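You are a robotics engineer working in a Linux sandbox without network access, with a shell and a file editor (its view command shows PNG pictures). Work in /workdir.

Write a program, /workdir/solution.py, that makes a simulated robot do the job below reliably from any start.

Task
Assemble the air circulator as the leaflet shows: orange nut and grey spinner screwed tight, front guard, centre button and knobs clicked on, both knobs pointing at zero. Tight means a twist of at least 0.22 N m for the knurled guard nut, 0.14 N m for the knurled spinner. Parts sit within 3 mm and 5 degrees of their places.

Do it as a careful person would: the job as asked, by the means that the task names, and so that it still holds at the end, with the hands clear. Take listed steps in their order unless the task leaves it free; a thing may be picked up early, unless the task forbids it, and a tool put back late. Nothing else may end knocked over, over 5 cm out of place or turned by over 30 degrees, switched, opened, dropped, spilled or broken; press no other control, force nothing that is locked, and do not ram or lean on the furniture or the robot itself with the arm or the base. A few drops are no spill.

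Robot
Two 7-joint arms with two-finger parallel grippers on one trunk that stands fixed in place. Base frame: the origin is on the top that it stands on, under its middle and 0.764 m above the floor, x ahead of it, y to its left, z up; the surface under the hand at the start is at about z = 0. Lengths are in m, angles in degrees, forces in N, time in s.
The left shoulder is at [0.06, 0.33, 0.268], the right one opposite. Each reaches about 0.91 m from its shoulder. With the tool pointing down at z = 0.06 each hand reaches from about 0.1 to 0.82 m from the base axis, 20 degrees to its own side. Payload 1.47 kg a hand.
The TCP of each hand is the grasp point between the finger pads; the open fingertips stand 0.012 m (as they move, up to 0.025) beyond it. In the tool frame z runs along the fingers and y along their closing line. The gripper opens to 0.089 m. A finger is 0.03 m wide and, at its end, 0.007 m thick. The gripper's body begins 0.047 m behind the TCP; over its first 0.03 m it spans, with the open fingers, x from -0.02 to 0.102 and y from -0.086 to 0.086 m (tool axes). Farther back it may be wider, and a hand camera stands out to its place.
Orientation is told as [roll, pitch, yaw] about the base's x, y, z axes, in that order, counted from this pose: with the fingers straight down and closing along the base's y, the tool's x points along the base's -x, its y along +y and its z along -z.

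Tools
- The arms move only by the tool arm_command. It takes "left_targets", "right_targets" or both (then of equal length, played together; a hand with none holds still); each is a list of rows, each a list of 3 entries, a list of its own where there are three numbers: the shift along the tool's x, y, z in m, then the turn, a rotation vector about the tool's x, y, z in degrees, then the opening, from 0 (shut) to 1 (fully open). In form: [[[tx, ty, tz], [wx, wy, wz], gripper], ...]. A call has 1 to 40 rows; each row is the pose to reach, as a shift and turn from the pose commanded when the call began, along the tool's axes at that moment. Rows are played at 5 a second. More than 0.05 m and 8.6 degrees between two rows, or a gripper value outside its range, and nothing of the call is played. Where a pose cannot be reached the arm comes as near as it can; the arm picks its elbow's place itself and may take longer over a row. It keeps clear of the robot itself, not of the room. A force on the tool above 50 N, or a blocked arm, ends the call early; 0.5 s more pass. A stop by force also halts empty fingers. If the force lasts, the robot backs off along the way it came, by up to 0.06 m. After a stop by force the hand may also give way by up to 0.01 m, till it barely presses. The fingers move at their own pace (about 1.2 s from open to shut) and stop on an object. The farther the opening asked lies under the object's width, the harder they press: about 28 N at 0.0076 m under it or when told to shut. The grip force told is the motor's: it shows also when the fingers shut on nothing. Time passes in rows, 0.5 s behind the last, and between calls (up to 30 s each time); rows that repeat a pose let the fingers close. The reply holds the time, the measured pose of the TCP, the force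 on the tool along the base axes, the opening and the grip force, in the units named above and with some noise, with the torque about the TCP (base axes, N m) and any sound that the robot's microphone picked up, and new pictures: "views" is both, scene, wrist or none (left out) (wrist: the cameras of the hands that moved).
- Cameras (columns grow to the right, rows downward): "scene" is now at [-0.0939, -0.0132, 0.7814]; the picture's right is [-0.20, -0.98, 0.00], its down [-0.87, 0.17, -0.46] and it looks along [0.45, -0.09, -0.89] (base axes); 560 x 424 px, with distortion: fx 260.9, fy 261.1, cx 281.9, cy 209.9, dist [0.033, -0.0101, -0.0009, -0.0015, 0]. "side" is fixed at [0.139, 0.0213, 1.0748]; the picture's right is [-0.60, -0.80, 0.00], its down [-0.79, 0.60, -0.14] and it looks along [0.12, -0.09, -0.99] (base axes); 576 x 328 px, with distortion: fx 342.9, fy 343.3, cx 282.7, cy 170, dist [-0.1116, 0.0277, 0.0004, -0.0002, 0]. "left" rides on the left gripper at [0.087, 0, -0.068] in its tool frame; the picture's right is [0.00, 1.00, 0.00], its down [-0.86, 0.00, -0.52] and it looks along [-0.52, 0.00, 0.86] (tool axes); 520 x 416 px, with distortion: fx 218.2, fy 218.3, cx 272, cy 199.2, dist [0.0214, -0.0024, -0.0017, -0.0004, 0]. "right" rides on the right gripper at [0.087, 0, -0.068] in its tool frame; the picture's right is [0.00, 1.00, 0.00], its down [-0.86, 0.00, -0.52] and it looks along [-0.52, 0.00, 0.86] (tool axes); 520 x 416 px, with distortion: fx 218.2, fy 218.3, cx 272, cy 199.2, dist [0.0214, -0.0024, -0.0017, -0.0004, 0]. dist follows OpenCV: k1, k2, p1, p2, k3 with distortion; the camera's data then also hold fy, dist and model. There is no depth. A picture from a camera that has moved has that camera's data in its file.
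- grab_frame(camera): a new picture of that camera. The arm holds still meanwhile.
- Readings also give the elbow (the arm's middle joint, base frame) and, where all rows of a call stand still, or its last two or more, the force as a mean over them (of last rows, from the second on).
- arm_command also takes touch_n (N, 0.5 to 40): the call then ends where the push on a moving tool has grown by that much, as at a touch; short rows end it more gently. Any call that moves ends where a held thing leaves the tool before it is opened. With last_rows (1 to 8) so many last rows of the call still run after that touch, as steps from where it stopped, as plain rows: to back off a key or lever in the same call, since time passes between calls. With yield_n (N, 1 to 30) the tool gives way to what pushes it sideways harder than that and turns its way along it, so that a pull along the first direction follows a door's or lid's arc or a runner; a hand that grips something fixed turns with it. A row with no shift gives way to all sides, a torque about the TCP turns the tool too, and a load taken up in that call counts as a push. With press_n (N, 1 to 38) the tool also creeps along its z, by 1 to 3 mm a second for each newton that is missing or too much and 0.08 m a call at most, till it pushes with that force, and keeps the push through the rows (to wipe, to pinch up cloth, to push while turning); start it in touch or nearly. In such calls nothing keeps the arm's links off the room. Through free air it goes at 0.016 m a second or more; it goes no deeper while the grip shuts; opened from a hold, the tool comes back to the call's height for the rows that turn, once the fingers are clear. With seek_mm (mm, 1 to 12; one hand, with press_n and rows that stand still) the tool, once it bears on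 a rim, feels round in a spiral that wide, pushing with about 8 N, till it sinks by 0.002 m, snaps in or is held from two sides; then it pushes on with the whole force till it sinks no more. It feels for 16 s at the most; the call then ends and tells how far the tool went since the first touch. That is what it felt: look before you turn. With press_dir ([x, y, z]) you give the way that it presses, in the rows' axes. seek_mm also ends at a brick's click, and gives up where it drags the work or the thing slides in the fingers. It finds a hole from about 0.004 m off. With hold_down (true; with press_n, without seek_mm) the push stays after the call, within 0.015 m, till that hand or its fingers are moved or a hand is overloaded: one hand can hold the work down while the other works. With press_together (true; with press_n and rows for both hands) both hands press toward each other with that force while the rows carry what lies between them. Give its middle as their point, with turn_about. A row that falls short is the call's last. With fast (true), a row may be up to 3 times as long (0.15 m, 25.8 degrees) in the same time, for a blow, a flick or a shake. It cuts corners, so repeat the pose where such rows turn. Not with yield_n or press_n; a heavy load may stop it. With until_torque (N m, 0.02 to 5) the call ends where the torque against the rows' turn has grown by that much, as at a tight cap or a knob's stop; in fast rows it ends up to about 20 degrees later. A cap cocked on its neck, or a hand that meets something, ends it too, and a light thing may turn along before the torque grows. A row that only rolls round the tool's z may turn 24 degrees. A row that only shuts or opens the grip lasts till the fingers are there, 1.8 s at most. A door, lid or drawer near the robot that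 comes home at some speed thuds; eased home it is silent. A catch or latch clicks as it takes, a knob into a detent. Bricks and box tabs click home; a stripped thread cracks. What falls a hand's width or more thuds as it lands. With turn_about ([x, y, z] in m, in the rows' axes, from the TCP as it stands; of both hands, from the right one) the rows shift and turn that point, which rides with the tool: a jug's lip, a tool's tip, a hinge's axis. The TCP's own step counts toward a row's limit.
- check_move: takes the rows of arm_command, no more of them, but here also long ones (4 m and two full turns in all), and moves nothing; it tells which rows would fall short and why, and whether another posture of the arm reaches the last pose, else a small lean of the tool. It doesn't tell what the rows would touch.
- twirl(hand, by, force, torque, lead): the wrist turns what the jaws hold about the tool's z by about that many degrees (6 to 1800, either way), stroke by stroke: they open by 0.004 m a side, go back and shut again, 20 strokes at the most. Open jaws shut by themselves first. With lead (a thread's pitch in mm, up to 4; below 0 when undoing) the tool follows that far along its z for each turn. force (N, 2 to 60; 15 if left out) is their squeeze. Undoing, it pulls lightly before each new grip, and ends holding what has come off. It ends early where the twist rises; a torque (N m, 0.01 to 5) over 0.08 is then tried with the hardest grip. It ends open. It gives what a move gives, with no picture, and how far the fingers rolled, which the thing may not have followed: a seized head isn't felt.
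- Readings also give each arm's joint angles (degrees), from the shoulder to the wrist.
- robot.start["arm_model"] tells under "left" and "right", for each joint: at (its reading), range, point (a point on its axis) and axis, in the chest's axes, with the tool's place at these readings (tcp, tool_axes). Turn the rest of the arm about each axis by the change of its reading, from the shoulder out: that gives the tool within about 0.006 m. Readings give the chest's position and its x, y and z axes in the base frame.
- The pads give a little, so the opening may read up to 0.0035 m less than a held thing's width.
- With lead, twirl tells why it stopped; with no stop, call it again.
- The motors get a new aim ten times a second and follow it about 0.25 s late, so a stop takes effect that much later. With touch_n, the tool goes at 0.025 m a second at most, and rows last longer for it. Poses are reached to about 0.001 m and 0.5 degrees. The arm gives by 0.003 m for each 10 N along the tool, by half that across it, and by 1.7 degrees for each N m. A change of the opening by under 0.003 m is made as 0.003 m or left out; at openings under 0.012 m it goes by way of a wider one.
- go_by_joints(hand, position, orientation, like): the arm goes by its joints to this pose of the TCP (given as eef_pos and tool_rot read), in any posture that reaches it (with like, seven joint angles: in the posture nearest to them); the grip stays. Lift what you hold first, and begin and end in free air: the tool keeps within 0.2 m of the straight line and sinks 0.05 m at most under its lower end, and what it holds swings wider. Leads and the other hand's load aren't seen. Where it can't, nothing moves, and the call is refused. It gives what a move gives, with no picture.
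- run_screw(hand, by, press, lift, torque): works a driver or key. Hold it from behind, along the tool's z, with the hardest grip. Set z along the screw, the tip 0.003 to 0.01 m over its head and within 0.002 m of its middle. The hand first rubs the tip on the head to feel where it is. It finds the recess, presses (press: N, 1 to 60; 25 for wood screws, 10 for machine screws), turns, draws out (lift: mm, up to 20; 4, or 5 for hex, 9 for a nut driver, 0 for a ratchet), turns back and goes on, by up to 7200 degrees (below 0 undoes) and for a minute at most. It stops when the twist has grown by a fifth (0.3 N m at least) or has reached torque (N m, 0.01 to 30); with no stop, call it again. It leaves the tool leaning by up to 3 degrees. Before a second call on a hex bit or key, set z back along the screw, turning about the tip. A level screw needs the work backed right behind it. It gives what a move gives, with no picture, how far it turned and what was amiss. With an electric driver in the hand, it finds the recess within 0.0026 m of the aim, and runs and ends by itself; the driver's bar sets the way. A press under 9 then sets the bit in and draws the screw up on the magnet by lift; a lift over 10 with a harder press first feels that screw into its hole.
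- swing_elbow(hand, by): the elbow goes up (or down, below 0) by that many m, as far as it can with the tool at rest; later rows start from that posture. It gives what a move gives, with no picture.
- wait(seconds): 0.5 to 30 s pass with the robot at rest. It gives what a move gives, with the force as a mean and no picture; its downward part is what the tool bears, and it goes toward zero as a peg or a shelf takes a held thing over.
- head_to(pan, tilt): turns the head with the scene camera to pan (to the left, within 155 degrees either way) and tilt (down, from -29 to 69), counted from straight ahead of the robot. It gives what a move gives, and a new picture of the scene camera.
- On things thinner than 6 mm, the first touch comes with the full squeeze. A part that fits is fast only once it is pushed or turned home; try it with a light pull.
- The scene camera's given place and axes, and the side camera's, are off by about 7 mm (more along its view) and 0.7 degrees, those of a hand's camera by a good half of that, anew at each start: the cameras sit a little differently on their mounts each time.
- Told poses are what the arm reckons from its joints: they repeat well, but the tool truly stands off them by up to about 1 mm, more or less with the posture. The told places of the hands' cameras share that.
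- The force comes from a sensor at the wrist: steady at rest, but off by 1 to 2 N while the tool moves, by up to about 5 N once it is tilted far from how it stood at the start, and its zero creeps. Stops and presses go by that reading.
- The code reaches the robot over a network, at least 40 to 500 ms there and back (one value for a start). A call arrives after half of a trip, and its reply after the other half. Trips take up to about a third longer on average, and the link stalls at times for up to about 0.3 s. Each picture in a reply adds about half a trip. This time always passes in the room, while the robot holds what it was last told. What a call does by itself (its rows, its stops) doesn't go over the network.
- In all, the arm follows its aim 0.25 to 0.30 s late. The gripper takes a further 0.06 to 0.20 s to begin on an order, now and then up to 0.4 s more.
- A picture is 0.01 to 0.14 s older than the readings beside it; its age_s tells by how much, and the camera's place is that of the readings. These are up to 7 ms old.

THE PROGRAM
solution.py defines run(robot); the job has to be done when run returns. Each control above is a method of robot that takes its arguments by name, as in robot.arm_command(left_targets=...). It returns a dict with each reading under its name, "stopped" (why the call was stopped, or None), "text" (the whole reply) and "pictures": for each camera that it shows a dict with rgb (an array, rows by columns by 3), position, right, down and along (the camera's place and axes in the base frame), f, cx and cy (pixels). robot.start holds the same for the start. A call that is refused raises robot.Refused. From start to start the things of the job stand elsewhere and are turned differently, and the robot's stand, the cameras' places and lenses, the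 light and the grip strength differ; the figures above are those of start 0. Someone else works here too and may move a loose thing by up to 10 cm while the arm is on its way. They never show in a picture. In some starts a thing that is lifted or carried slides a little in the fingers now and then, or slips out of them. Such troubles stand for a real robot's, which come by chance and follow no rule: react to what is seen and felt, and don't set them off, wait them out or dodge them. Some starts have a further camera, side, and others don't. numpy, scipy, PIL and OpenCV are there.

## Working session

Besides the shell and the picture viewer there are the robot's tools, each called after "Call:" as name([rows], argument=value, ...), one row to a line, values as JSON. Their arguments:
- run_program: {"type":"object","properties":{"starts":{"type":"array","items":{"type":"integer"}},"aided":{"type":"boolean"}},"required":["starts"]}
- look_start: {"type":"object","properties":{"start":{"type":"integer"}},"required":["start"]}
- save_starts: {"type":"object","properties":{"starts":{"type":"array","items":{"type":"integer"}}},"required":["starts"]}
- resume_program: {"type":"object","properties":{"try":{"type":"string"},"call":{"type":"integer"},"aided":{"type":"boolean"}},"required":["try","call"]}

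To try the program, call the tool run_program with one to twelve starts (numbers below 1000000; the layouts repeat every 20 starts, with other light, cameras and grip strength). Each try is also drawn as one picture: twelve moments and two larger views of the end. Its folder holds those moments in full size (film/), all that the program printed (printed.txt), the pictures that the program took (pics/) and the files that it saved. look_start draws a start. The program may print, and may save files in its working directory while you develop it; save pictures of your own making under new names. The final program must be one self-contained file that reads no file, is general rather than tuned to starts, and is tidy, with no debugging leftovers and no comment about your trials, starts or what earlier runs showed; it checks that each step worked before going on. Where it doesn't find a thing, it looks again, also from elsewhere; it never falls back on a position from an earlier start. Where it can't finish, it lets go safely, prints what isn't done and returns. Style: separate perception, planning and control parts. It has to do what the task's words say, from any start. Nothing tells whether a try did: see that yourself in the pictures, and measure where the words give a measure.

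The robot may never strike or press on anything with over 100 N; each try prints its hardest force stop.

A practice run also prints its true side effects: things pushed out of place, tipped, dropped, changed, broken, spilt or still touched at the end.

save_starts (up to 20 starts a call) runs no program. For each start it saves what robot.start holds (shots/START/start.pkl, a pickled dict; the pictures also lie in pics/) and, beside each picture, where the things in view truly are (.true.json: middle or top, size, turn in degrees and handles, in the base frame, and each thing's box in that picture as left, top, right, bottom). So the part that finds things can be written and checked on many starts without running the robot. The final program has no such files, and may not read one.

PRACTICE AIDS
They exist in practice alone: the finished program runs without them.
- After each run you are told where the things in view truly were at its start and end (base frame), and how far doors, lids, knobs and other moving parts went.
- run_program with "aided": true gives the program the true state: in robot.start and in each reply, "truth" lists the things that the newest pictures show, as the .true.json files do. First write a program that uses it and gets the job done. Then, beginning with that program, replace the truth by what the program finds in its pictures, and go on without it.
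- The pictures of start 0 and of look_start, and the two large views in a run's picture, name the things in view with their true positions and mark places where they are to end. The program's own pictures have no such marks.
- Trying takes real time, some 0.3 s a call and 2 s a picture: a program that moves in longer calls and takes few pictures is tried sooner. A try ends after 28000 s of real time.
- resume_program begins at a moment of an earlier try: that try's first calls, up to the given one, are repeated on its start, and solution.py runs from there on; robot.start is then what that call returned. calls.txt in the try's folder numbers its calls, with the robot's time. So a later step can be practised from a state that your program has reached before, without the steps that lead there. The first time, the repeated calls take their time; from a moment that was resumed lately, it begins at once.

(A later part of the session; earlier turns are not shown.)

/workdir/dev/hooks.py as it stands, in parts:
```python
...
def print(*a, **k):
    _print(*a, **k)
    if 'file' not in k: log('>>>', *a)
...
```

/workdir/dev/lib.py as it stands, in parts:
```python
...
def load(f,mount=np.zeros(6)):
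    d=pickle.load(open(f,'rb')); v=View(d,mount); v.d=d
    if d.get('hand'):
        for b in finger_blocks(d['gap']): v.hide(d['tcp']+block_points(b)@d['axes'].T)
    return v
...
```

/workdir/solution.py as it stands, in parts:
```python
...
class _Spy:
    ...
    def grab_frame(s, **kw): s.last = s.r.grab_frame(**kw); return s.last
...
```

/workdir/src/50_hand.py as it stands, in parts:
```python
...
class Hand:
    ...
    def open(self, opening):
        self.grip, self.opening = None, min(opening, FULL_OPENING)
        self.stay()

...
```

```bash
cd /workdir && sed -n 405,470p runs/034_start60/log.txt | cut -c1-250; echo ......; sed -n 258,300p runs/034_start73/log.txt | cut -c1-250
```

```text
 534.0 r guard:mount.grasp.travel arm_co3  [0.4103 0.0248 0.1329] h179.9 l-0.3 F[0.6 0.3 0.1] Mz-0.01 g0.072 q3 0
       look 058_guard_locate.pkl 
        locate [0.4091 0.0254 0.009 ] yaw 219.9 q0.88 err [ 0.1  0.4 -0. ] -0.1 tilt 0
 535.5 r guard:mount.grasp arm_co3  [0.4093 0.0247 0.0687] h179.9 l0.0 F[0.6 0.  0.3] Mz-0.01 g0.072 q3 1
       look 059_guard_locate.pkl 
        locate [0.4088 0.0256 0.009 ] yaw 219.9 q0.67 err [-0.2  0.6 -0. ] -0.1 tilt 0
 538.0 r guard:mount.grasp.feel arm_co8  [0.4089 0.0259 0.0332] h-179.6 l-0.0 F[0.6 0.1 0.2] Mz-0.01 g0.072 q3 1
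 540.0 r guard:mount.grasp arm_co1  [0.4089 0.0259 0.0332] h-179.6 l-0.0 F[0.6 0.1 0.5] Mz-0.01 g0.0512 q3 1
       look 060_guard_grasp.pkl held est-true [-0.1577 -0.1004 -0.0015] tilt 0 yaw -0.1
 541.0 r guard:mount.lift arm_co1  [0.4081 0.0253 0.0446] h-179.6 l-0.0 F[ 0.7  0.  -0.2] Mz-0.02 g0.0512 q3 2
 542.3 r guard:mount.lift arm_co3  [0.4088 0.0256 0.1051] h-179.6 l-0.0 F[ 0.4  0.1 -0.1] Mz-0.01 g0.0512 q3 3
       look 061_guard_lift.pkl held est-true [-0.2577 -0.4004 -0.1015] tilt 1 yaw -0.1
 543.8 r guard:mount.travel arm_co3  [0.4082 0.0257 0.2096] h-179.6 l-0.0 F[ 0.6  0.  -0.3] Mz-0.01 g0.0512 q3 4
 546.0 r guard:mount.travel go_by_  [ 0.36   -0.0428  0.2103] h110.1 l-0.0 F[0.6 0.2 0. ] Mz-0.02 g0.0512 q3 4
 548.2 r guard:mount.travel go_by_  [ 0.3074 -0.1089  0.2101] h39.9 l-0.1 F[0.7 0.  0.1] Mz-0.01 g0.0512 q3 1
 549.0 r guard:mount.travel arm_co1  [ 0.3075 -0.1088  0.1931] h40.0 l0.0 F[ 0.5  0.  -0.1] Mz-0.01 g0.0512 q3 1
       look 062_guard_inspect_stand.pkl held est-true [0.5442 0.2371 0.8985] tilt 0 yaw -0.5
        stand [ 0.3075 -0.1087  0.009 ] yaw 0.6 q0.68 err [-0.5 -0.4  0. ] -0.4 tilt 0
 550.1 r guard:mount.put_on arm_co1  [ 0.3082 -0.1085  0.1879] h40.0 l0.1 F[ 0.3  0.2 -0.1] Mz-0.01 g0.0512 q3 1
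 556.5 r guard:mount.put_on.feel arm_co30  [ 0.3078 -0.1091  0.1339] h40.0 l-0.0 F[1.  0.1 0.5] Mz-0.03 g0.0508 q3 2 stopped in row 29 (right hand): the force on the tool changed by as much as was asked; the commanded pose now 
 558.8 r guard:mount.put_on.press arm_co8 7.0 [ 0.3078 -0.1091  0.1338] h39.9 l-0.1 F[-0.3 -0.7  8.2] Mz-0.05 g0.0508 q3 2
 561.1 r guard:mount.screw.press arm_co8 7.0 [ 0.3077 -0.1091  0.1338] h39.9 l-0.2 F[-0.4 -0.7  8. ] Mz-0.05 g0.0508 q3 2
 563.3 r guard:screw.ease.press arm_co8 1.0 [ 0.3078 -0.1091  0.1339] h39.9 l-0.1 F[0.9 0.  0.5] Mz-0.04 g0.0508 q3 2
 593.1 r guard:mount.screw twirl  [ 0.3078 -0.1089  0.1338] h-139.1 l0.1 F[0.6 0.2 0.2] Mz-0.02 g0.064 q3 51 fingers rolled: 360.0 strokes: 4
 594.0 r guard:mount.screw arm_co1  [ 0.3078 -0.1089  0.1327] h-139.1 l0.1 F[0.5 0.2 0.1] Mz-0.01 g0.064 q3 51
 625.6 r guard:mount.screw twirl  [ 0.308  -0.1091  0.1323] h-139.5 l-0.6 F[0.6 0.  0.1] Mz-0.02 g0.0756 q3 50 fingers rolled: 360.0 strokes: 3
 673.9 r guard:mount.screw twirl  [ 0.3077 -0.1093  0.132 ] h35.3 l0.2 F[0.5 0.1 0.1] Mz-0.02 g0.0743 q3 20 fingers rolled: 246.0 strokes: 5 stopped: the twist at the wrist rose to the torque asked for
 674.7 r guard:mount.screw arm_co1  [ 0.3077 -0.1091  0.1309] h35.3 l0.1 F[0.6 0.1 0. ] Mz-0.01 g0.0743 q3 20
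 744.6 r guard:mount.screw twirl  [ 0.3073 -0.109   0.1339] h-154.8 l-0.1 F[ 0.5  0.  -0.2] Mz-0.02 g0.0743 q3 -6 fingers rolled: -890.0 strokes: 6
>>> Trying again: the guard nut does not run down its thread.
 745.5 r guard:recover.look_at_stand.travel arm_co1  [ 0.3069 -0.1088  0.1642] h-154.8 l0.1 F[ 0.6  0.1 -0.1] Mz-0.02 g0.0743 q3 -6
 747.4 r guard:recover.look_at_stand.travel go_by_  [ 0.3072 -0.1089  0.1933] h150.6 l0.1 F[ 0.9  0.1 -0.1] Mz-0.03 g0.0743 q3 0
 749.3 r guard:recover.look_at_stand.travel go_by_  [ 0.3077 -0.1085  0.2219] h96.3 l-0.0 F[ 0.6  0.3 -0.4] Mz-0.02 g0.0743 q3 1
 751.2 r guard:recover.look_at_stand.travel go_by_  [ 0.3077 -0.1084  0.2502] h41.8 l-0.0 F[ 0.4  0.  -0.2] Mz-0.02 g0.0743 q3 1
       look 063_guard_inspect_stand.pkl 
        stand [ 0.3071 -0.1093  0.009 ] yaw 0.6 q0.62 err [0.1 0.  0. ] -0.4 tilt 0
 752.5 r guard:recover.find.travel go_by_  [ 0.3074 -0.1091  0.2341] h41.9 l0.1 F[ 0.4  0.3 -0.2] Mz0.0 g0.0743 q3 1
       look 064_guard_find.pkl 
        found [ 0.3084 -0.1084  0.109 ] yaw 0.0 q0.80 err [0.4 0.6 0. ] -10.0 tilt 0
        PLAN guard nut right lean 0.0 pick 40 put 40 cost 0.9
 753.9 r guard:mount.travel go_by_  [ 0.3069 -0.1095  0.2199] h40.1 l-0.1 F[ 0.7 -0.2 -0.2] Mz-0.01 g0.0743 q3 2
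       look 065_guard_inspect_stand.pkl 
        stand [ 0.3069 -0.1097  0.009 ] yaw 0.6 q0.59 err [-0.1 -0.4  0. ] -0.4 tilt 0
 755.5 r guard:mount.grasp arm_co1  [ 0.3069 -0.1094  0.2199] h40.2 l-0.1 F[ 0.7 -0.1 -0.3] Mz-0.01 g0.0715 q3 2
 756.5 r guard:mount.grasp.travel go_by_  [ 0.3081 -0.1082  0.2335] h40.2 l-0.1 F[ 0.8  0.3 -0.1] Mz-0.02 g0.0715 q3 2
       look 066_guard_locate.pkl 
        locate [ 0.3079 -0.1086  0.109 ] yaw 0.0 q0.78 err [-0.1  0.4  0. ] -10.0 tilt 0
 757.9 r guard:mount.grasp arm_co3  [ 0.3088 -0.1087  0.1683] h39.6 l0.1 F[ 0.6 -0.1 -0.2] Mz-0.01 g0.0715 q3 2
       look 067_guard_locate.pkl 
        locate [ 0.3077 -0.1086  0.109 ] yaw 0.0 q0.72 err [-0.3  0.4 -0. ] -10.0 tilt 0
 760.4 r guard:mount.grasp.feel arm_co8  [ 0.3068 -0.1085  0.133 ] h40.2 l-0.2 F[ 0.7 -0.2 -0.1] Mz-0.01 g0.0715 q3 3
 762.4 r guard:mount.grasp arm_co1  [ 0.3074 -0.1091  0.1335] h40.1 l-0.0 F[0.4 0.  0. ] Mz-0.03 g0.0519 q3 3
       look 068_guard_grasp.pkl held est-true [-0.1868  0.2479 -0.0007] tilt 0 yaw -10.0
 763.8 r guard:mount.lift.feel arm_co3  [ 0.3073 -0.109   0.1335] h40.1 l-0.0 F[-0.2 -0.1 -0.2] Mz-0.02 g0.0519 q3 3 stopped in row 3 (right hand): the force on the tool changed by as much as was asked; the commanded pose now l
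 765.0 r guard:mount.lift arm_co3  [ 0.3071 -0.1098  0.1907] h40.1 l0.1 F[ 0.7  0.2 -8.7] Mz-0.02 g0.0519 q3 3
 766.3 r guard:mount.lift arm_co3  [ 0.3069 -0.11    0.2517] h40.1 l0.1 F[ 0.2  0.1 -8.6] Mz-0.03 g0.0519 q3 3
       look 069_guard_lift.pkl held est-true [0.3132 0.3479 7.1993] tilt 13 yaw -11.0
 767.6 r guard:mount.travel go_by_  [ 0.3063 -0.1096  0.1936] h40.1 l-0.0 F[ 0.8 -0.1 -8.4] Mz-0.02 g0.0519 q3 1
       look 070_guard_inspect_stand.pkl held est-true [-0.2868  0.7479  8.0993] tilt 13 yaw -11.0
 769.6 r guard:mount.inspect_stand.travel go_by_  [ 0.3076 -0.1102  0.2802] h41.5 l-0.1 F[ 0.9  0.2 -9. ] Mz-0.02 g0.0519 q3 1
       look 071_guard_inspect_stand.pkl held est-true [0.0046 0.1579 8.6993] tilt 14 yaw -10.6
 772.3 r guard:mount.inspect_stand.travel go_by_  [ 0.3074 -0.1101  0.2803] h86.7 l-0.2 F[ 0.4  0.1 -8.7] Mz-0.01 g0.0519 q3 -2
 774.1 r guard:mount.inspect_stand.travel go_by_  [ 0.3074 -0.11    0.2805] h131.4 l-0.1 F[ 0.7  0.1 -9. ] Mz-0.02 g0.0519 q3 -1
       look 072_guard_inspect_stand.pkl held est-true [0.0428 0.4052 7.9993] tilt 14 yaw -10.7
 777.3 r guard:mount.inspect_stand.travel go_by_  [ 0.3068 -0.1097  0.2799] h71.6 l-0.3 F[ 0.7  0.1 -8.8] Mz-0.01 g0.0519 q3 2
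 779.3 r guard:mount.inspect_stand.travel go_by_  [ 0.3069 -0.1101  0.28  ] h11.6 l-0.0 F[ 0.7  0.2 -8.8] Mz-0.01 g0.0519 q3 2
......
 313.3 r guard:mount.grasp arm_co3  [ 0.2526 -0.4949  0.0684] h-30.0 l-0.0 F[ 0.2 -0.5 -0.3] Mz-0.02 g0.0716 q3 -1
       look 049_guard_locate.pkl 
        locate [ 0.2515 -0.4943  0.009 ] yaw 60.2 q0.88 err [-1.5 -0.3 -0. ] 166.2 tilt 0
 316.1 r guard:mount.grasp.feel arm_co8  [ 0.2512 -0.4948  0.0334] h-30.0 l-0.0 F[-0.2 -0.8 -0.7] Mz-0.02 g0.0716 q3 -1
 318.1 r guard:mount.grasp arm_co1  [ 0.2511 -0.4947  0.0332] h-30.0 l-0.1 F[-0.1 -0.9 -0.4] Mz-0.02 g0.0504 q3 -1
       look 050_guard_grasp.pkl held est-true [-0.7488  0.2127 -0.0014] tilt 0 yaw 165.2
 319.4 r guard:mount.lift arm_co1  [ 0.251  -0.4941  0.0453] h-30.0 l-0.1 F[ 0.  -0.6 -0.7] Mz-0.01 g0.0504 q3 -1
 320.7 r guard:mount.lift arm_co3  [ 0.2509 -0.4936  0.1051] h-30.0 l-0.0 F[-0.1 -0.6 -0.7] Mz-0.01 g0.0504 q3 -1
       look 051_guard_lift.pkl held est-true [-0.9488  0.3127 -0.1014] tilt 0 yaw 165.2
 322.4 r guard:mount.travel arm_co3  [ 0.2503 -0.4937  0.2102] h-30.0 l-0.0 F[-0.2 -0.7 -0.8] Mz-0.02 g0.0504 q3 0
 324.5 r guard:mount.travel go_by_  [ 0.3304 -0.429   0.2104] h-13.3 l0.0 F[ 0.2 -0.7 -0.5] Mz-0.02 g0.0504 q3 -1
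 325.9 r guard:mount.travel go_by_  [ 0.3847 -0.3269  0.2105] h3.5 l-0.3 F[-0.2 -0.9 -0.4] Mz-0.01 g0.05 q3 -0
 327.2 r guard:mount.travel go_by_  [ 0.3965 -0.1995  0.2097] h20.0 l0.1 F[-0.4 -0.4 -0.3] Mz-0.02 g0.05 q3 1
 328.1 r guard:mount.travel arm_co1  [ 0.3976 -0.2005  0.1936] h20.0 l-0.0 F[-0.2 -0.4 -0.4] Mz-0.02 g0.05 q3 1
       look 052_guard_inspect_stand.pkl held est-true [-0.2359 -0.4403 -4.6014] tilt 0 yaw 165.2
        stand [ 0.3972 -0.1998  0.009 ] yaw -2.7 q0.76 err [-1.7 -1.8  0. ] 0.3 tilt 0
 329.5 r guard:mount.put_on arm_co1  [ 0.3968 -0.1992  0.1884] h20.1 l-0.5 F[-0.1 -1.1 -0.3] Mz-0.01 g0.05 q3 1
 336.5 r guard:mount.put_on.feel arm_co30  [ 0.3971 -0.1994  0.1287] h20.1 l-0.1 F[ 0.  -0.1  0. ] Mz0.0 g0.05 q3 1 stopped in row 30 (right hand): the force on the tool changed by as much as was asked; the commanded pose now 
 338.8 r guard:mount.put_on.press arm_co8 7.0 [ 0.3971 -0.1994  0.1287] h20.0 l-0.1 F[0.1 0.4 6.2] Mz-0.02 g0.05 q3 1
 341.1 r guard:mount.screw.press arm_co8 7.0 [ 0.3971 -0.1994  0.1287] h20.1 l-0.1 F[0.2 0.4 6.2] Mz0.0 g0.05 q3 1
 343.5 r guard:screw.ease.press arm_co8 1.0 [ 0.3971 -0.1994  0.1287] h20.1 l-0.0 F[1.1 0.  0.1] Mz0.0 g0.05 q3 1
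 376.2 r guard:mount.screw twirl  [ 0.3985 -0.1989  0.1272] h19.8 l-0.4 F[ 0.  -0.7 -0.5] Mz-0.01 g0.0739 q3 5 fingers rolled: 360.0 strokes: 4
 410.7 r guard:mount.screw twirl  [ 0.3986 -0.1989  0.1257] h20.0 l-0.4 F[-0.1 -0.5 -0.3] Mz-0.02 g0.0739 q3 7 fingers rolled: 360.0 strokes: 4
 451.6 r guard:mount.screw twirl  [ 0.3988 -0.1989  0.1252] h-98.7 l-0.0 F[ 0.1 -0.8 -0.3] Mz-0.02 g0.0743 q3 21 fingers rolled: 242.0 strokes: 6 stopped: the twist at the wrist rose to the torque asked for
 521.8 r guard:mount.screw twirl  [ 0.3991 -0.1985  0.1292] h-178.4 l0.1 F[ 0.3 -0.8 -0.4] Mz-0.01 g0.0743 q3 -8 fingers rolled: -1000.0 strokes: 6
>>> Trying again: the guard nut does not run down its thread.
 523.5 r guard:recover.look_at_stand.travel arm_co1  [ 0.3994 -0.1987  0.1589] h-178.4 l0.1 F[ 0.4 -0.5 -0.5] Mz0.0 g0.0743 q3 -8
 525.5 r guard:recover.look_at_stand.travel go_by_  [ 0.3983 -0.199   0.1895] h128.0 l0.3 F[ 0.1 -0.8 -0.5] Mz-0.02 g0.0743 q3 -1
 527.4 r guard:recover.look_at_stand.travel go_by_  [ 0.3985 -0.1991  0.2198] h74.4 l0.1 F[ 0.5 -1.  -0.6] Mz-0.02 g0.0743 q3 1
 529.4 r guard:recover.look_at_stand.travel go_by_  [ 0.3976 -0.1998  0.25  ] h21.1 l-0.2 F[ 0.2 -0.8 -0.4] Mz-0.01 g0.0743 q3 1
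       look 053_guard_inspect_stand.pkl 
        stand [ 0.3974 -0.1994  0.009 ] yaw -2.7 q0.67 err [-1.5 -0.8  0. ] 1.3 tilt 0
 530.8 r guard:recover.find.travel go_by_  [ 0.399  -0.1985  0.229 ] h21.2 l-0.1 F[ 0.  -0.9 -0.5] Mz-0.01 g0.0743 q3 1
       look 054_guard_find.pkl 
        found [ 0.3982 -0.1991  0.109 ] yaw 0.0 q0.86 err [-0.8 -1.1  0. ] 74.0 tilt 0
        PLAN guard nut right lean 0.0 pick 20 put 20 cost 0.8
 532.5 r guard:mount.travel go_by_  [ 0.397  -0.199   0.2187] h19.9 l-0.1 F[ 0.4 -0.9 -0.4] Mz-0.02 g0.0743 q3 1
       look 055_guard_inspect_stand.pkl 
        stand [ 0.3973 -0.1992  0.009 ] yaw -2.7 q0.57 err [-1.6 -0.5  0. ] 1.3 tilt 0
 534.3 r guard:mount.grasp arm_co1  [ 0.3971 -0.1991  0.2187] h19.9 l-0.1 F[ 0.4 -0.9 -0.1] Mz-0.02 g0.0712 q3 1
 535.3 r guard:mount.grasp.travel go_by_  [ 0.3979 -0.199   0.2334] h19.9 l-0.1 F[ 0.5 -0.7 -0.4] Mz-0.02 g0.0712 q3 1
       look 056_guard_locate.pkl 
        locate [ 0.3981 -0.1992  0.109 ] yaw 0.0 q0.89 err [-0.9 -1.2  0. ] 74.0 tilt 0
```

```bash
cd /workdir && for s in 22 64 67 69 71 74 75 76 78 63; do echo == $s; grep -n "twirl" runs/034_start$s/log.txt | sed -E 's/^[0-9]+: *//; s/q3 -?[0-9]+//; s/:mount.screw twirl//; s/stopped: the twist at the wrist rose to the torque asked for/TIGHT/; s/fingers rolled//; s/F\[[^]]*\]//' | awk '{printf "%s | ", $0; print ""}' | cut -c1-130 | awk '{print}' | head -14; done 2>&1 | head -130
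```

```text
== 22
482.5 l guard  [0.3119 0.0724 0.1332] h-50.5 l-0.5  Mz0.0 g0.0648  : 360.0 strokes: 4 | 
515.7 l guard  [0.3117 0.0725 0.1326] h-50.5 l-0.4  Mz-0.02 g0.0648  : 360.0 strokes: 4 | 
550.2 l guard  [0.3121 0.0722 0.1306] h-50.5 l0.0  Mz-0.02 g0.0648  : 360.0 strokes: 4 | 
583.8 l guard  [0.3121 0.0725 0.1302] h-51.2 l-0.1  Mz-0.01 g0.0648  : 360.0 strokes: 4 | 
618.6 l guard  [0.3123 0.0724 0.1278] h-51.1 l0.5  Mz-0.02 g0.0648  : 360.0 strokes: 4 | 
658.9 l guard  [0.3124 0.0721 0.1274] h-42.2 l0.3  Mz-0.02 g0.0648  : 332.0 strokes: 5 TIGHT | 
797.2 l spinner  [0.3125 0.072  0.1782] h-50.8 l0.5  Mz-0.02 g0.0443  : 360.0 strokes: 4 | 
830.1 l spinner  [0.3126 0.0724 0.1774] h-50.8 l0.6  Mz-0.03 g0.044  : 360.0 strokes: 4 | 
863.1 l spinner  [0.3121 0.0729 0.1771] h-51.1 l-0.2  Mz-0.03 g0.044  : 360.0 strokes: 4 | 
902.1 l spinner  [0.3133 0.0719 0.1758] h-35.2 l-0.3  Mz-0.05 g0.044  : 331.0 strokes: 5 TIGHT | 
== 64
430.4 l guard  [0.3116 0.083  0.1326] h139.8 l-0.4  Mz-0.02 g0.0744  : 360.0 strokes: 3 | 
472.3 l guard  [0.3116 0.0832 0.132 ] h-40.2 l0.3  Mz-0.01 g0.0744  : 360.0 strokes: 4 | 
505.6 l guard  [0.3121 0.0836 0.1313] h-40.4 l0.2  Mz-0.01 g0.0744  : 360.0 strokes: 4 | 
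540.1 l guard  [0.3119 0.0838 0.1288] h-39.9 l-0.1  Mz-0.02 g0.0744  : 360.0 strokes: 4 | 
574.0 l guard  [0.3117 0.084  0.1278] h-40.1 l-0.1  Mz-0.02 g0.0744  : 360.0 strokes: 4 | 
615.6 l guard  [0.3116 0.0842 0.1271] h-33.7 l-0.2  Mz-0.03 g0.0744  : 340.0 strokes: 5 TIGHT | 
725.0 l spinner  [0.3116 0.0856 0.1781] h140.0 l0.2  Mz-0.03 g0.0448  : 360.0 strokes: 3 | 
756.7 l spinner  [0.3125 0.0856 0.1768] h140.1 l0.3  Mz-0.02 g0.0448  : 360.0 strokes: 3 | 
789.3 l spinner  [0.3118 0.0872 0.1753] h140.2 l0.1  Mz-0.03 g0.0448  : 360.0 strokes: 3 | 
828.9 l spinner  [0.313  0.0872 0.1736] h-141.8 l-0.5  Mz-0.02 g0.0452  : 311.0 strokes: 4 TIGHT | 
== 67
403.7 r guard  [0.3574 0.0388 0.1329] h50.4 l0.3  Mz-0.01 g0.0637  : 360.0 strokes: 4 | 
438.4 r guard  [0.3577 0.0385 0.1312] h-69.9 l0.1  Mz-0.01 g0.0745  : 360.0 strokes: 5 | 
471.0 r guard  [0.3575 0.0386 0.1296] h-70.2 l0.3  Mz-0.01 g0.0745  : 360.0 strokes: 3 | 
503.5 r guard  [0.3577 0.0387 0.1284] h-69.8 l-0.1  Mz-0.02 g0.0745  : 360.0 strokes: 3 | 
535.3 r guard  [0.3574 0.0387 0.1271] h-69.7 l-0.1  Mz-0.01 g0.0745  : 360.0 strokes: 3 | 
575.3 r guard  [0.3575 0.0387 0.1262] h-9.1 l-0.2  Mz-0.01 g0.0745  : 311.0 strokes: 4 TIGHT | 
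719.3 l spinner  [0.3568 0.0381 0.1789] h-40.5 l-0.3  Mz-0.01 g0.0446  : 360.0 strokes: 4 | 
750.8 l spinner  [0.3571 0.0384 0.1779] h-40.3 l-0.6  Mz-0.02 g0.0446  : 360.0 strokes: 4 | 
783.8 l spinner  [0.3571 0.038  0.1776] h-40.5 l-0.5  Mz-0.01 g0.0454  : 360.0 strokes: 4 | 
818.3 l spinner  [0.3572 0.0378 0.1746] h-40.9 l0.1  Mz-0.02 g0.0446  : 360.0 strokes: 4 | 
833.7 l spinner  [0.3573 0.0381 0.177 ] h-17.0 l-0.1  Mz-0.02 g0.0454  : 31.0 strokes: 2 TIGHT | 
== 69
421.0 l guard  [0.3084 0.0696 0.1331] h-50.8 l-0.7  Mz-0.01 g0.0637  : 360.0 strokes: 4 | 
455.3 l guard  [0.3091 0.0691 0.1328] h-50.4 l-0.0  Mz-0.01 g0.0755  : 360.0 strokes: 4 | 
490.8 l guard  [0.3094 0.0698 0.1307] h-50.7 l-0.7  Mz-0.01 g0.0744  : 360.0 strokes: 4 | 
528.5 l guard  [0.3091 0.0701 0.1295] h-50.7 l-0.9  Mz-0.02 g0.0744  : 360.0 strokes: 5 | 
565.1 l guard  [0.3099 0.0702 0.1288] h-51.0 l-1.0  Mz-0.02 g0.0744  : 360.0 strokes: 4 | 
608.3 l guard  [0.3104 0.0694 0.1285] h-40.9 l-0.4  Mz-0.01 g0.0744  : 332.0 strokes: 5 TIGHT | 
725.8 l spinner  [0.3097 0.0697 0.1787] h-50.0 l0.4  Mz-0.03 g0.0448  : 360.0 strokes: 4 | 
757.6 l spinner  [0.3102 0.069  0.1769] h-50.0 l0.4  Mz-0.01 g0.0448  : 360.0 strokes: 4 | 
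789.8 l spinner  [0.3098 0.0691 0.1757] h-49.9 l0.5  Mz-0.01 g0.0451  : 360.0 strokes: 4 | 
819.9 l spinner  [0.3102 0.0694 0.1752] h-150.5 l-0.0  Mz-0.02 g0.0451  : 290.0 strokes: 4 TIGHT | 
== 71
524.6 l guard  [ 0.3155 -0.1614  0.1329] h120.1 l0.2  Mz-0.01 g0.0743  : 360.0 strokes: 3 | 
557.2 l guard  [ 0.3145 -0.1616  0.1324] h120.1 l0.4  Mz-0.02 g0.0743  : 360.0 strokes: 3 | 
589.5 l guard  [ 0.3144 -0.1618  0.1311] h120.1 l0.1  Mz-0.02 g0.0743  : 360.0 strokes: 3 | 
621.7 l guard  [ 0.3144 -0.1616  0.1297] h120.0 l0.1  Mz-0.02 g0.0743  : 360.0 strokes: 3 | 
655.6 l guard  [ 0.3143 -0.1613  0.1291] h119.5 l-0.0  Mz-0.02 g0.0743  : 360.0 strokes: 3 | 
697.7 l guard  [ 0.3142 -0.1614  0.1284] h-176.3 l-0.4  Mz-0.01 g0.0743  : 312.0 strokes: 4 TIGHT | 
858.7 r spinner  [ 0.3146 -0.1615  0.1789] h-149.9 l-0.0  Mz0.0 g0.0447  : 360.0 strokes: 3 | 
891.2 r spinner  [ 0.3151 -0.1608  0.1773] h-150.0 l0.0  Mz0.0 g0.0447  : 360.0 strokes: 3 | 
923.3 r spinner  [ 0.3148 -0.1613  0.1754] h-150.2 l-0.1  Mz0.0 g0.0443  : 360.0 strokes: 3 | 
962.8 r spinner  [ 0.3149 -0.1614  0.1767] h-71.9 l-0.3  Mz-0.01 g0.0441  : 315.0 strokes: 4 TIGHT | 
== 74
476.8 r guard  [ 0.3082 -0.0301  0.1331] h50.0 l0.7  Mz0.0 g0.0745  : 360.0 strokes: 4 | 
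510.0 r guard  [ 0.3084 -0.0298  0.1318] h49.8 l1.3  Mz0.0 g0.0745  : 360.0 strokes: 4 | 
543.4 r guard  [ 0.3084 -0.0303  0.1305] h50.1 l-0.3  Mz0.0 g0.0745  : 360.0 strokes: 4 | 
579.0 r guard  [ 0.3086 -0.031   0.1298] h49.8 l-0.3  Mz0.0 g0.0745  : 360.0 strokes: 4 | 
615.1 r guard  [ 0.3089 -0.0311  0.1285] h49.8 l-0.2  Mz0.0 g0.0745  : 360.0 strokes: 4 | 
657.9 r guard  [ 0.3093 -0.0322  0.127 ] h52.6 l-0.1  Mz0.0 g0.0745  : 340.0 strokes: 5 TIGHT | 
820.5 r spinner  [ 0.3098 -0.0322  0.1776] h50.1 l-0.0  Mz0.0 g0.0445  : 360.0 strokes: 4 | 
851.0 r spinner  [ 0.3094 -0.0331  0.1766] h50.1 l0.2  Mz0.0 g0.0445  : 360.0 strokes: 4 | 
872.9 r spinner  [ 0.3103 -0.0318  0.1758] h-129.6 l-0.5  Mz-0.01 g0.0445  : 360.0 strokes: 3 | 
913.6 r spinner  [ 0.3096 -0.0324  0.1748] h-44.8 l-0.3  Mz0.0 g0.0445  : 330.0 strokes: 4 TIGHT | 
== 75
470.3 r guard  [ 0.3758 -0.1364  0.1324] h29.4 l1.2  Mz0.0 g0.0745  : 360.0 strokes: 4 | 
505.3 r guard  [ 0.3762 -0.1367  0.1303] h29.7 l0.3  Mz0.01 g0.0745  : 360.0 strokes: 4 | 
539.7 r guard  [ 0.3761 -0.1367  0.1291] h29.6 l0.2  Mz0.01 g0.0745  : 360.0 strokes: 4 | 
573.5 r guard  [ 0.3756 -0.1365  0.128 ] h29.8 l0.2  Mz0.01 g0.0745  : 360.0 strokes: 4 | 
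608.5 r guard  [ 0.3765 -0.1363  0.1265] h29.9 l0.2  Mz0.01 g0.0745  : 360.0 strokes: 4 | 
642.5 r guard  [ 0.3765 -0.1366  0.1256] h-25.7 l0.6  Mz0.0 g0.0745  : 281.0 strokes: 4 TIGHT | 
876.9 r spinner  [ 0.3766 -0.1367  0.1781] h29.4 l-0.1  Mz0.01 g0.0439  : 360.0 strokes: 4 | 
898.1 r spinner  [ 0.3768 -0.137   0.1766] h-150.7 l-0.1  Mz0.02 g0.0439  : 360.0 strokes: 3 | 
928.3 r spinner  [ 0.3767 -0.1372  0.1778] h-150.6 l0.3  Mz0.02 g0.0439  : 360.0 strokes: 3 | 
966.5 r spinner  [ 0.3764 -0.1363  0.1768] h-73.7 l-0.0  Mz0.03 g0.0436  : 315.0 strokes: 4 TIGHT | 
== 76
471.8 r guard  [ 0.3098 -0.2294  0.132 ] h-160.3 l0.1  Mz0.0 g0.0648  : 360.0 strokes: 3 | 
502.9 r guard  [ 0.3093 -0.2295  0.1312] h-160.5 l0.3  Mz-0.01 g0.0648  : 360.0 strokes: 3 | 
534.6 r guard  [ 0.31   -0.2293  0.1298] h-160.5 l0.7  Mz-0.01 g0.0648  : 360.0 strokes: 3 | 
566.5 r guard  [ 0.3114 -0.2299  0.1286] h-160.2 l0.5  Mz-0.02 g0.0648  : 360.0 strokes: 3 | 
599.4 r guard  [ 0.3099 -0.2294  0.129 ] h-160.2 l0.4  Mz-0.01 g0.0648  : 360.0 strokes: 3 | 
639.6 r guard  [ 0.3094 -0.2296  0.126 ] h-98.8 l0.1  Mz-0.01 g0.0648  : 314.0 strokes: 4 TIGHT | 
764.2 r spinner  [ 0.3091 -0.2305  0.1785] h-160.3 l-0.1  Mz-0.01 g0.0444  : 360.0 strokes: 3 | 
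796.5 r spinner  [ 0.3094 -0.2303  0.1767] h-160.4 l0.1  Mz-0.02 g0.0444  : 360.0 strokes: 3 | 
828.6 r spinner  [ 0.309  -0.2304  0.1776] h-160.2 l0.2  Mz-0.02 g0.0444  : 360.0 strokes: 3 | 
866.7 r spinner  [ 0.3096 -0.2299  0.1764] h-81.5 l-0.3  Mz-0.02 g0.0441  : 314.0 strokes: 4 TIGHT | 
== 78
363.6 l guard  [0.3776 0.1548 0.1323] h-29.9 l-0.5  Mz-0.01 g0.0648  : 360.0 strokes: 4 | 
397.7 l guard  [0.3781 0.1546 0.1318] h-30.0 l-0.4  Mz-0.01 g0.0648  : 360.0 strokes: 4 | 
430.7 l guard  [0.378  0.1548 0.1307] h-30.1 l-0.4  Mz0.0 g0.0648  : 360.0 strokes: 4 | 
463.4 l guard  [0.3778 0.1548 0.1296] h-29.7 l-0.6  Mz0.0 g0.0648  : 360.0 strokes: 4 | 
497.5 l guard  [0.3777 0.1547 0.1281] h-29.8 l-0.4  Mz0.0 g0.0648  : 360.0 strokes: 4 | 
548.4 l guard  [0.3777 0.1548 0.1271] h-23.6 l-0.4  Mz0.0 g0.0648  : 341.0 strokes: 7 TIGHT | 
661.4 l spinner  [0.3785 0.1543 0.1784] h-30.3 l0.8  Mz0.0 g0.044  : 360.0 strokes: 4 | 
692.2 l spinner  [0.3779 0.1549 0.1778] h-30.3 l-0.1  Mz0.0 g0.044  : 360.0 strokes: 4 | 
721.7 l spinner  [0.3782 0.155  0.1768] h-30.8 l-0.1  Mz0.0 g0.044  : 360.0 strokes: 4 | 
750.8 l spinner  [0.378  0.155  0.1757] h-131.6 l-0.7  Mz0.0 g0.0436  : 292.0 strokes: 4 TIGHT | 
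== 63
360.3 l guard  [0.4475 0.1288 0.1333] h-29.8 l0.9  Mz-0.01 g0.0647  : 360.0 strokes: 4 | 
395.7 l guard  [0.4475 0.1289 0.1318] h-29.9 l-0.5  Mz0.0 g0.0647  : 360.0 strokes: 4 | 
429.8 l guard  [0.4469 0.1292 0.1302] h-30.0 l-0.2  Mz-0.01 g0.0647  : 360.0 strokes: 4 | 
464.6 l guard  [0.4475 0.129  0.1293] h-29.9 l-0.2  Mz-0.01 g0.0647  : 360.0 strokes: 4 | 
498.2 l guard  [0.4473 0.1293 0.1285] h-30.4 l-0.4  Mz0.0 g0.0647  : 360.0 strokes: 4 | 
532.5 l guard  [0.4472 0.1295 0.1268] h-30.3 l-0.2  Mz-0.01 g0.0647  : 360.0 strokes: 4 | 
548.2 l guard  [0.4475 0.1292 0.1286] h-12.7 l-0.3  Mz-0.01 g0.0647  : 40.0 strokes: 2 TIGHT | 
```

```bash
cd /workdir && python - <<'E'
import pickle,glob
for s,names in ((60,['062','063','064','066']),(73,['052','053','054']),(64,None)):
    fs=sorted(glob.glob(f'runs/034_start{s}/*.pkl'))
    if names is None: fs=[f for f in fs if '_guard_inspect' in f][-2:]
    else: fs=[f for f in fs if f.split('/')[-1][:3] in names]
    for f in fs:
        d=pickle.load(open(f,'rb')); print(f)
        for t in d['truth'] or []:
            if any(k in t['name'] for k in ('rear','nut','motor')): print('   ',t['name'][:30],t['centre'],t['foot_top_z'],'yaw',t['yaw'],'tilt',t['tilt'])
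E
grep -n "rear" runs/034_start60/log.txt | grep -E "put_on|let_go|held|seated" | cut -c1-200; grep -n "rear" runs/034_start73/log.txt | grep -E "put_on|let_go|held|seated" | cut -c1-200
```

```text
runs/034_start60/062_guard_inspect_stand.pkl
    fan motor stand [0.27, -0.109, 0.082] [0.009, 0.155] yaw -89.0 tilt 0
    rear fan guard [0.308, -0.109, 0.122] [0.099, 0.145] yaw 167.0 tilt 0
    knurled guard nut [0.307, -0.109, 0.175] [0.168, 0.181] yaw -10.0 tilt 0
runs/034_start60/063_guard_inspect_stand.pkl
    fan motor stand [0.269, -0.11, 0.082] [0.009, 0.155] yaw -89.0 tilt 0
    rear fan guard [0.307, -0.11, 0.122] [0.099, 0.145] yaw 167.0 tilt 0
    knurled guard nut [0.308, -0.109, 0.115] [0.109, 0.121] yaw -80.0 tilt 0
runs/034_start60/064_guard_find.pkl
    fan motor stand [0.269, -0.11, 0.082] [0.009, 0.155] yaw -89.0 tilt 0
    rear fan guard [0.307, -0.11, 0.122] [0.099, 0.145] yaw 167.0 tilt 0
    knurled guard nut [0.308, -0.109, 0.115] [0.109, 0.121] yaw -80.0 tilt 0
runs/034_start60/066_guard_locate.pkl
    fan motor stand [0.269, -0.11, 0.082] [0.009, 0.155] yaw -89.0 tilt 0
    rear fan guard [0.307, -0.11, 0.122] [0.099, 0.145] yaw 167.0 tilt 0
    knurled guard nut [0.308, -0.109, 0.115] [0.109, 0.121] yaw -80.0 tilt 0
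runs/034_start73/052_guard_inspect_stand.pkl
    fan motor stand [0.361, -0.196, 0.082] [0.009, 0.155] yaw -93.0 tilt 0
    rear fan guard [0.398, -0.199, 0.122] [0.099, 0.145] yaw -92.0 tilt 0
    knurled guard nut [0.398, -0.2, 0.18] [0.174, 0.186] yaw -145.0 tilt 0
runs/034_start73/053_guard_inspect_stand.pkl
    fan motor stand [0.361, -0.196, 0.082] [0.009, 0.155] yaw -94.0 tilt 0
    rear fan guard [0.398, -0.198, 0.122] [0.099, 0.145] yaw -108.0 tilt 0
    knurled guard nut [0.399, -0.198, 0.115] [0.109, 0.121] yaw -164.0 tilt 0
runs/034_start73/054_guard_find.pkl
    fan motor stand [0.361, -0.196, 0.082] [0.009, 0.155] yaw -94.0 tilt 0
    rear fan guard [0.398, -0.198, 0.122] [0.099, 0.145] yaw -108.0 tilt 0
    knurled guard nut [0.399, -0.198, 0.115] [0.109, 0.121] yaw -164.0 tilt 0
runs/034_start64/055_guard_inspect_stand.pkl
    fan motor stand [0.272, 0.084, 0.082] [0.009, 0.155] yaw -90.0 tilt 0
    rear fan guard [0.311, 0.083, 0.122] [0.099, 0.145] yaw -139.0 tilt 0
    knurled guard nut [0.312, 0.082, 0.175] [0.169, 0.181] yaw -59.0 tilt 0
runs/034_start64/056_guard_inspect_stand.pkl
    fan motor stand [0.273, 0.084, 0.082] [0.009, 0.155] yaw -91.0 tilt 0
    rear fan guard [0.312, 0.083, 0.122] [0.099, 0.145] yaw -140.0 tilt 0
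    knurled guard nut [0.312, 0.084, 0.108] [0.102, 0.114] yaw -57.0 tilt 0
319:       look 052_rear_grasp.pkl held est-true [-0.0404 -0.4042 -0.0034] tilt 0 yaw 2.0
322:       look 053_rear_lift.pkl held est-true [ 0.4596 -0.2042  0.4966] tilt 0 yaw 2.0
328:       look 054_rear_inspect_stand.pkl held est-true [-0.6472 -0.7344  1.4966] tilt 0 yaw 2.1
330: 415.0 l rear:mount.put_on arm_co1  [ 0.3666 -0.0599  0.2232] h-50.0 l-0.3 F[ 0.4  0.2 -0.9] Mz0.0 g0.0043 q3 8
331: 421.0 l rear:mount.put_on.feel arm_co35  [ 0.3667 -0.0593  0.1733] h-49.9 l0.1 F[ 0.3  0.3 -0.8] Mz0.0 g0.0043 q3 2 stopped in row 27 (left hand): the force on the tool changed by as much as was 
332: 423.3 l rear:mount.put_on.press arm_co8 3.0 [ 0.3666 -0.0595  0.1713] h-49.9 l-0.0 F[0.7 0.7 2.3] Mz0.0 g0.0043 q3 2
333: 425.6 l rear:mount.put_on.press arm_co8 3.0 [ 0.3666 -0.0595  0.1713] h-49.9 l-0.0 F[0.8 0.8 2.4] Mz-0.01 g0.0043 q3 2
334: 427.8 l rear:put_on.ease.press arm_co8 1.0 [ 0.366  -0.0594  0.1721] h-49.9 l0.0 F[0.3 0.  0.5] Mz0.0 g0.0043 q3 3
335: 428.7 l rear:mount.put_on arm_co1  [ 0.3656 -0.0591  0.1808] h-49.9 l0.1 F[ 0.3  0.2 -0.9] Mz-0.01 g0.0043 q3 3
336: 429.6 l rear:mount.put_on arm_co1  [ 0.3694 -0.0595  0.1762] h-49.9 l-0.4 F[ 0.2  0.3 -0.8] Mz0.0 g0.0043 q3 2
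337: 431.0 l rear:mount.put_on.feel arm_co12  [ 0.3682 -0.0597  0.1724] h-49.9 l-0.0 F[0.6 0.3 0.1] Mz0.0 g0.0043 q3 3 stopped in row 4 (left hand): the force on the tool changed by as much as was ask
338: 433.2 l rear:mount.put_on.press arm_co8 3.0 [ 0.3686 -0.0594  0.1714] h-50.0 l0.2 F[0.8 0.6 2.6] Mz-0.01 g0.0043 q3 3
339: 435.5 l rear:mount.put_on.press arm_co8 3.0 [ 0.3686 -0.0594  0.1714] h-49.9 l0.2 F[0.8 0.6 2.3] Mz0.0 g0.0043 q3 3
340: 437.8 l rear:put_on.ease.press arm_co8 1.0 [ 0.368  -0.0594  0.1721] h-49.9 l0.1 F[ 0.3 -0.2  0.6] Mz0.0 g0.0043 q3 3
341: 438.7 l rear:mount.put_on arm_co1  [ 0.3674 -0.0598  0.1811] h-49.9 l0.3 F[ 0.3  0.3 -0.6] Mz0.0 g0.0043 q3 3
342: 439.5 l rear:mount.put_on arm_co1  [ 0.3679 -0.0572  0.1765] h-49.9 l-0.1 F[ 0.3  0.  -0.5] Mz0.0 g0.0043 q3 3
343: 441.1 l rear:mount.put_on.feel arm_co12  [ 0.3671 -0.0584  0.1721] h-50.5 l0.1 F[ 0.4  0.2 -0.2] Mz0.0 g0.0043 q3 3 stopped in row 5 (left hand): the force on the tool changed by as much as was a
344: 443.4 l rear:mount.put_on.press arm_co8 3.0 [ 0.367  -0.0581  0.1712] h-50.3 l-0.1 F[1.1 0.4 2.6] Mz0.02 g0.0043 q3 3
345: 445.6 l rear:mount.put_on.press arm_co8 3.0 [ 0.3671 -0.0581  0.1711] h-50.3 l-0.1 F[1.  0.5 2.5] Mz0.01 g0.0043 q3 3
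346: 448.0 l rear:put_on.ease.press arm_co8 1.0 [ 0.3671 -0.0582  0.1717] h-50.3 l-0.1 F[0.5 0.6 1.9] Mz-0.01 g0.0043 q3 3
347: 448.9 l rear:mount.put_on arm_co1  [ 0.3665 -0.0581  0.1802] h-50.3 l-0.0 F[ 0.5  0.2 -0.8] Mz0.0 g0.0043 q3 3
348: 449.8 l rear:mount.put_on arm_co1  [ 0.3658 -0.0582  0.1759] h-49.8 l-0.0 F[ 0.3  0.3 -0.6] Mz-0.01 g0.0043 q3 3
349: 451.2 l rear:mount.put_on.feel arm_co11  [ 0.3658 -0.0577  0.1729] h-49.8 l-0.0 F[ 0.3  0.1 -0.5] Mz0.0 g0.0043 q3 3 stopped in row 4 (left hand): the force on the tool changed by as much as was 
350: 453.5 l rear:mount.put_on.press arm_co8 3.0 [ 0.3656 -0.0577  0.1718] h-50.3 l-0.2 F[1.3 0.4 2.3] Mz0.02 g0.0043 q3 3
351: 455.8 l rear:mount.put_on.press arm_co8 3.0 [ 0.3658 -0.0577  0.1716] h-50.3 l-0.2 F[0.9 0.4 2.3] Mz0.01 g0.0043 q3 3
352: 458.0 l rear:put_on.ease.press arm_co8 1.0 [ 0.3655 -0.0577  0.1721] h-50.3 l-0.1 F[0.5 0.6 1.8] Mz-0.02 g0.0043 q3 3
353: 458.9 l rear:mount.put_on arm_co1  [ 0.3651 -0.0574  0.181 ] h-50.3 l-0.0 F[ 0.6  0.3 -0.8] Mz-0.02 g0.0043 q3 3
354: 459.8 l rear:mount.put_on arm_co1  [ 0.3643 -0.0597  0.1759] h-49.8 l0.3 F[ 0.5  0.2 -0.6] Mz0.0 g0.0043 q3 3
355: 461.3 l rear:mount.put_on.feel arm_co11  [ 0.3644 -0.0599  0.1723] h-49.8 l-0.1 F[0.7 0.3 0. ] Mz0.0 g0.0043 q3 4 stopped in row 5 (left hand): the force on the tool changed by as much as was ask
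356: 463.6 l rear:mount.put_on.press arm_co8 3.0 [ 0.3651 -0.0601  0.171 ] h-50.3 l-0.4 F[0.8 0.2 2.2] Mz0.02 g0.0043 q3 4
357: 465.8 l rear:mount.put_on.press arm_co8 3.0 [ 0.3651 -0.06    0.1709] h-50.2 l-0.3 F[ 0.7 -0.2  2.1] Mz0.03 g0.0043 q3 4
358: 468.1 l rear:put_on.ease.press arm_co8 1.0 [ 0.3648 -0.0596  0.1715] h-50.3 l-0.3 F[ 0.4 -0.1  0.2] Mz0.0 g0.0043 q3 4
359: 469.0 l rear:mount.put_on arm_co1  [ 0.3644 -0.0596  0.1817] h-50.2 l0.0 F[ 0.4  0.4 -0.9] Mz-0.01 g0.0043 q3 4
360: 469.9 l rear:mount.put_on arm_co1  [ 0.366  -0.0609  0.1761] h-50.2 l-0.1 F[ 0.5  0.4 -0.6] Mz0.0 g0.0043 q3 4
361: 471.4 l rear:mount.put_on.feel arm_co12  [ 0.365  -0.0615  0.1726] h-49.7 l-0.1 F[ 0.4  0.5 -0.5] Mz-0.01 g0.0043 q3 4 stopped in row 5 (left hand): the force on the tool changed by as much as wa
362: 473.7 l rear:mount.put_on.press arm_co8 3.0 [ 0.3654 -0.0617  0.1715] h-49.7 l-0.3 F[1.1 1.  2.8] Mz-0.01 g0.0043 q3 4
363: 475.9 l rear:mount.put_on.press arm_co8 3.0 [ 0.3656 -0.0617  0.1713] h-49.7 l-0.3 F[0.9 0.5 2.4] Mz0.0 g0.0043 q3 4
364: 478.2 l rear:put_on.ease.press arm_co8 1.0 [ 0.3647 -0.0615  0.1717] h-49.7 l-0.2 F[0.4 0.1 0.5] Mz-0.01 g0.0043 q3 4
365: 479.2 l rear:mount.put_on arm_co1  [ 0.3649 -0.0616  0.182 ] h-49.7 l0.1 F[ 0.5  0.3 -0.8] Mz0.0 g0.0043 q3 4
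366: 480.1 l rear:mount.put_on arm_co1  [ 0.3673 -0.0608  0.1773] h-50.2 l-0.3 F[ 0.5  0.2 -0.6] Mz0.0 g0.0043 q3 4
367: 481.5 l rear:mount.put_on.feel arm_co12  [ 0.3678 -0.0618  0.1729] h-49.7 l0.1 F[0.7 0.4 0.1] Mz0.0 g0.0043 q3 4 stopped in row 4 (left hand): the force on the tool changed by as much as was aske
368: 483.8 l rear:mount.put_on.press arm_co8 3.0 [ 0.3671 -0.0615  0.1713] h-50.0 l-0.2 F[1.5 0.4 2.4] Mz0.03 g0.0043 q3 4
369: 486.1 l rear:mount.put_on.press arm_co8 3.0 [ 0.3671 -0.0616  0.1713] h-50.0 l-0.2 F[1.5 0.6 2.4] Mz0.02 g0.0043 q3 4
370: 488.3 l rear:put_on.ease.press arm_co8 1.0 [ 0.3674 -0.0623  0.1722] h-50.1 l-0.1 F[0.3 0.  0.7] Mz0.0 g0.0043 q3 4
371: 489.2 l rear:mount.put_on arm_co1  [ 0.3676 -0.0613  0.1809] h-50.0 l0.2 F[ 0.5  0.4 -0.8] Mz0.0 g0.0043 q3 4
372: 490.1 l rear:mount.put_on arm_co1  [ 0.3705 -0.0601  0.1768] h-50.1 l-0.3 F[ 0.5  0.3 -0.5] Mz-0.01 g0.0043 q3 4
373: 491.7 l rear:mount.put_on.feel arm_co12  [ 0.37   -0.0593  0.1711] h-50.1 l0.1 F[1.4 0.6 0.4] Mz0.0 g0.0043 q3 4 stopped in row 5 (left hand): the force on the tool changed by as much as was aske
374: 494.0 l rear:mount.put_on.press arm_co8 3.0 [ 0.3706 -0.0584  0.1682] h-50.0 l0.1 F[ 1.4  0.3 -0.5] Mz0.04 g0.0043 q3 4
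375: 496.3 l rear:mount.put_on.press arm_co8 3.0 [ 0.3708 -0.0589  0.1588] h-50.0 l0.3 F[ 1.   0.4 -0.1] Mz0.01 g0.0043 q3 4
376: 498.6 l rear:let_go.ease.press arm_co8 1.0 [ 0.3711 -0.0588  0.158 ] h-50.1 l0.1 F[1.  0.1 0. ] Mz0.02 g0.0043 q3 4
377: 499.9 l rear:mount.let_go arm_co1  [ 0.3708 -0.0585  0.1583] h-50.1 l-0.0 F[ 0.6  0.3 -0.1] Mz0.0 g0.02 q3 4
378: 501.2 l rear:mount.let_go arm_co3  [ 0.371  -0.0584  0.1982] h-50.1 l0.2 F[0.7 0.3 0.1] Mz0.0 g0.02 q3 4
379:       look 055_rear_shows_seated.pkl 
224:       look 042_rear_grasp.pkl held est-true [-1.8288 -0.2888 -0.7055] tilt 0 yaw 1.0
227:       look 043_rear_lift.pkl held est-true [-1.6288 -0.4888 -0.7055] tilt 0 yaw 1.0
233:       look 044_rear_inspect_stand.pkl held est-true [-1.2288 -0.4888  0.4945] tilt 0 yaw 1.0
235: 284.8 r rear:mount.put_on arm_co1  [ 0.4088 -0.278   0.2235] h10.0 l-0.1 F[-0.2 -0.5 -0.7] Mz-0.02 g0.0023 q3 0
236: 291.0 r rear:mount.put_on.feel arm_co35  [ 0.4095 -0.2789  0.1728] h9.7 l0.2 F[ 0.6 -0.8  0.1] Mz-0.05 g0.0023 q3 0 stopped in row 27 (right hand): the force on the tool changed by as much as was
237: 293.3 r rear:mount.put_on.press arm_co8 3.0 [ 0.4098 -0.2791  0.1696] h9.4 l-0.6 F[ 1.1 -0.1 -0.4] Mz-0.12 g0.0023 q3 0
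238: 295.7 r rear:mount.put_on.press arm_co8 3.0 [ 0.41   -0.2791  0.1599] h9.5 l-0.4 F[ 0.1 -0.5 -0.5] Mz-0.05 g0.0023 q3 0
239: 298.0 r rear:let_go.ease.press arm_co8 1.0 [ 0.4101 -0.2791  0.1595] h9.6 l-0.4 F[ 0.1 -0.3  0. ] Mz-0.03 g0.0023 q3 0
240: 299.4 r rear:mount.let_go arm_co1  [ 0.4101 -0.2791  0.1595] h9.6 l-0.4 F[-0.1 -0.3 -0.4] Mz-0.01 g0.0199 q3 0
241: 300.7 r rear:mount.let_go arm_co3  [ 0.41   -0.279   0.1999] h9.6 l-0.5 F[ 0.2 -0.5 -0.4] Mz-0.02 g0.0199 q3 0
242:       look 045_rear_shows_seated.pkl 
```

```bash
cd /workdir && ls runs/034_start60 | grep -v pkl; grep -n twirl runs/034_start60/calls.txt | cut -c1-200; grep -n twirl runs/034_start73/calls.txt | cut -c1-200; for d in runs/*; do if [ -f $d/log.txt ]; then grep -E "guard:.*twirl" $d/log.txt | sed -E 's/.*fingers rolled: (-?[0-9]+).*/\1/' | tr '\n' ' ' | sed "s|^|$d |"; grep -qE "guard:.*twirl" $d/log.txt && echo; fi; done
```

```text
calls.txt
film
film.png
log.txt
pics
printed.txt
solution.py
385:385 593.1 s twirl
387:387 625.6 s twirl
388:388 673.9 s twirl
390:390 744.6 s twirl
242:242 376.2 s twirl
243:243 410.7 s twirl
244:244 451.6 s twirl
245:245 521.8 s twirl
runs/030_start30 360 360 360 360 360 360 154 
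runs/030_start41 360 360 360 360 360 360 11 
runs/030_start46 360 360 360 360 360 340 
runs/034_start22 360 360 360 360 360 332 
runs/034_start60 360 360 246 -890 
runs/034_start63 360 360 360 360 360 360 40 
runs/034_start64 360 360 360 360 360 340 
runs/034_start67 360 360 360 360 360 311 
runs/034_start69 360 360 360 360 360 332 
runs/034_start71 360 360 360 360 360 312 
runs/034_start73 360 360 242 -1000 
runs/034_start74 360 360 360 360 360 340 
runs/034_start75 360 360 360 360 360 281 
runs/034_start76 360 360 360 360 360 314 
runs/034_start78 360 360 360 360 360 341 
```

```bash
cd /workdir && cat > dev/x_stiff.py <<'E'
import numpy as np
def run(robot):
    s='right'
    def show(tag,r):
        print(tag, r['clock'], r[s+'_eef_pos'], r[s+'_tool_rot'], 'F',r[s+'_contact_force'],'M',r[s+'_moment'],'g',r[s+'_finger_gap'], r['stopped'], [l for l in r['text'].splitlines() if l.startswith('heard')])
    def truth():
        r=robot.grab_frame(camera=s)
        for t in r.get('truth') or []:
            if any(k in t['name'] for k in ('rear','nut','motor')): print('   ',t['name'][:30],t['centre'],t['foot_top_z'],'yaw',t['yaw'],'tilt',t['tilt'])
    def cmd(rows,**k): return robot.arm_command(**{s+'_targets':rows},**k)
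    print(robot.start['text'])
    truth()
    z=[0,0,0]
    for stroke in range(4):
        r=robot.wait(seconds=0.5); show('zero',r)
        r=cmd([[z,z,0]]); show('shut',r)
        r=cmd([[z,z,0]]*8,press_n=5.0,yield_n=1.0); show('press',r)
        ms=[]
        hard=False
        for i in range(20):
            r=cmd([[z,[0,0,4.0],0]]*2); m1=r[s+'_moment'][2]
            r=robot.wait(seconds=0.5); m2=r[s+'_moment'][2]
            ms.append((m1,m2))
            if r['stopped'] or 'heard' in r['text']: show('x',r)
            if abs(m1)>0.3: hard=True; break
        print(ms); show('end',r)
        r=cmd([[z,z,0]]*8,press_n=1.0,yield_n=1.0)
        r=cmd([[z,z,0.8]]); truth()
        if hard: break
        r=cmd([[z,[0,0,-20.0*k],0.8] for k in range(1,5)])
E
cp dev/x_stiff.py solution.py
```

```text
(no output)
```

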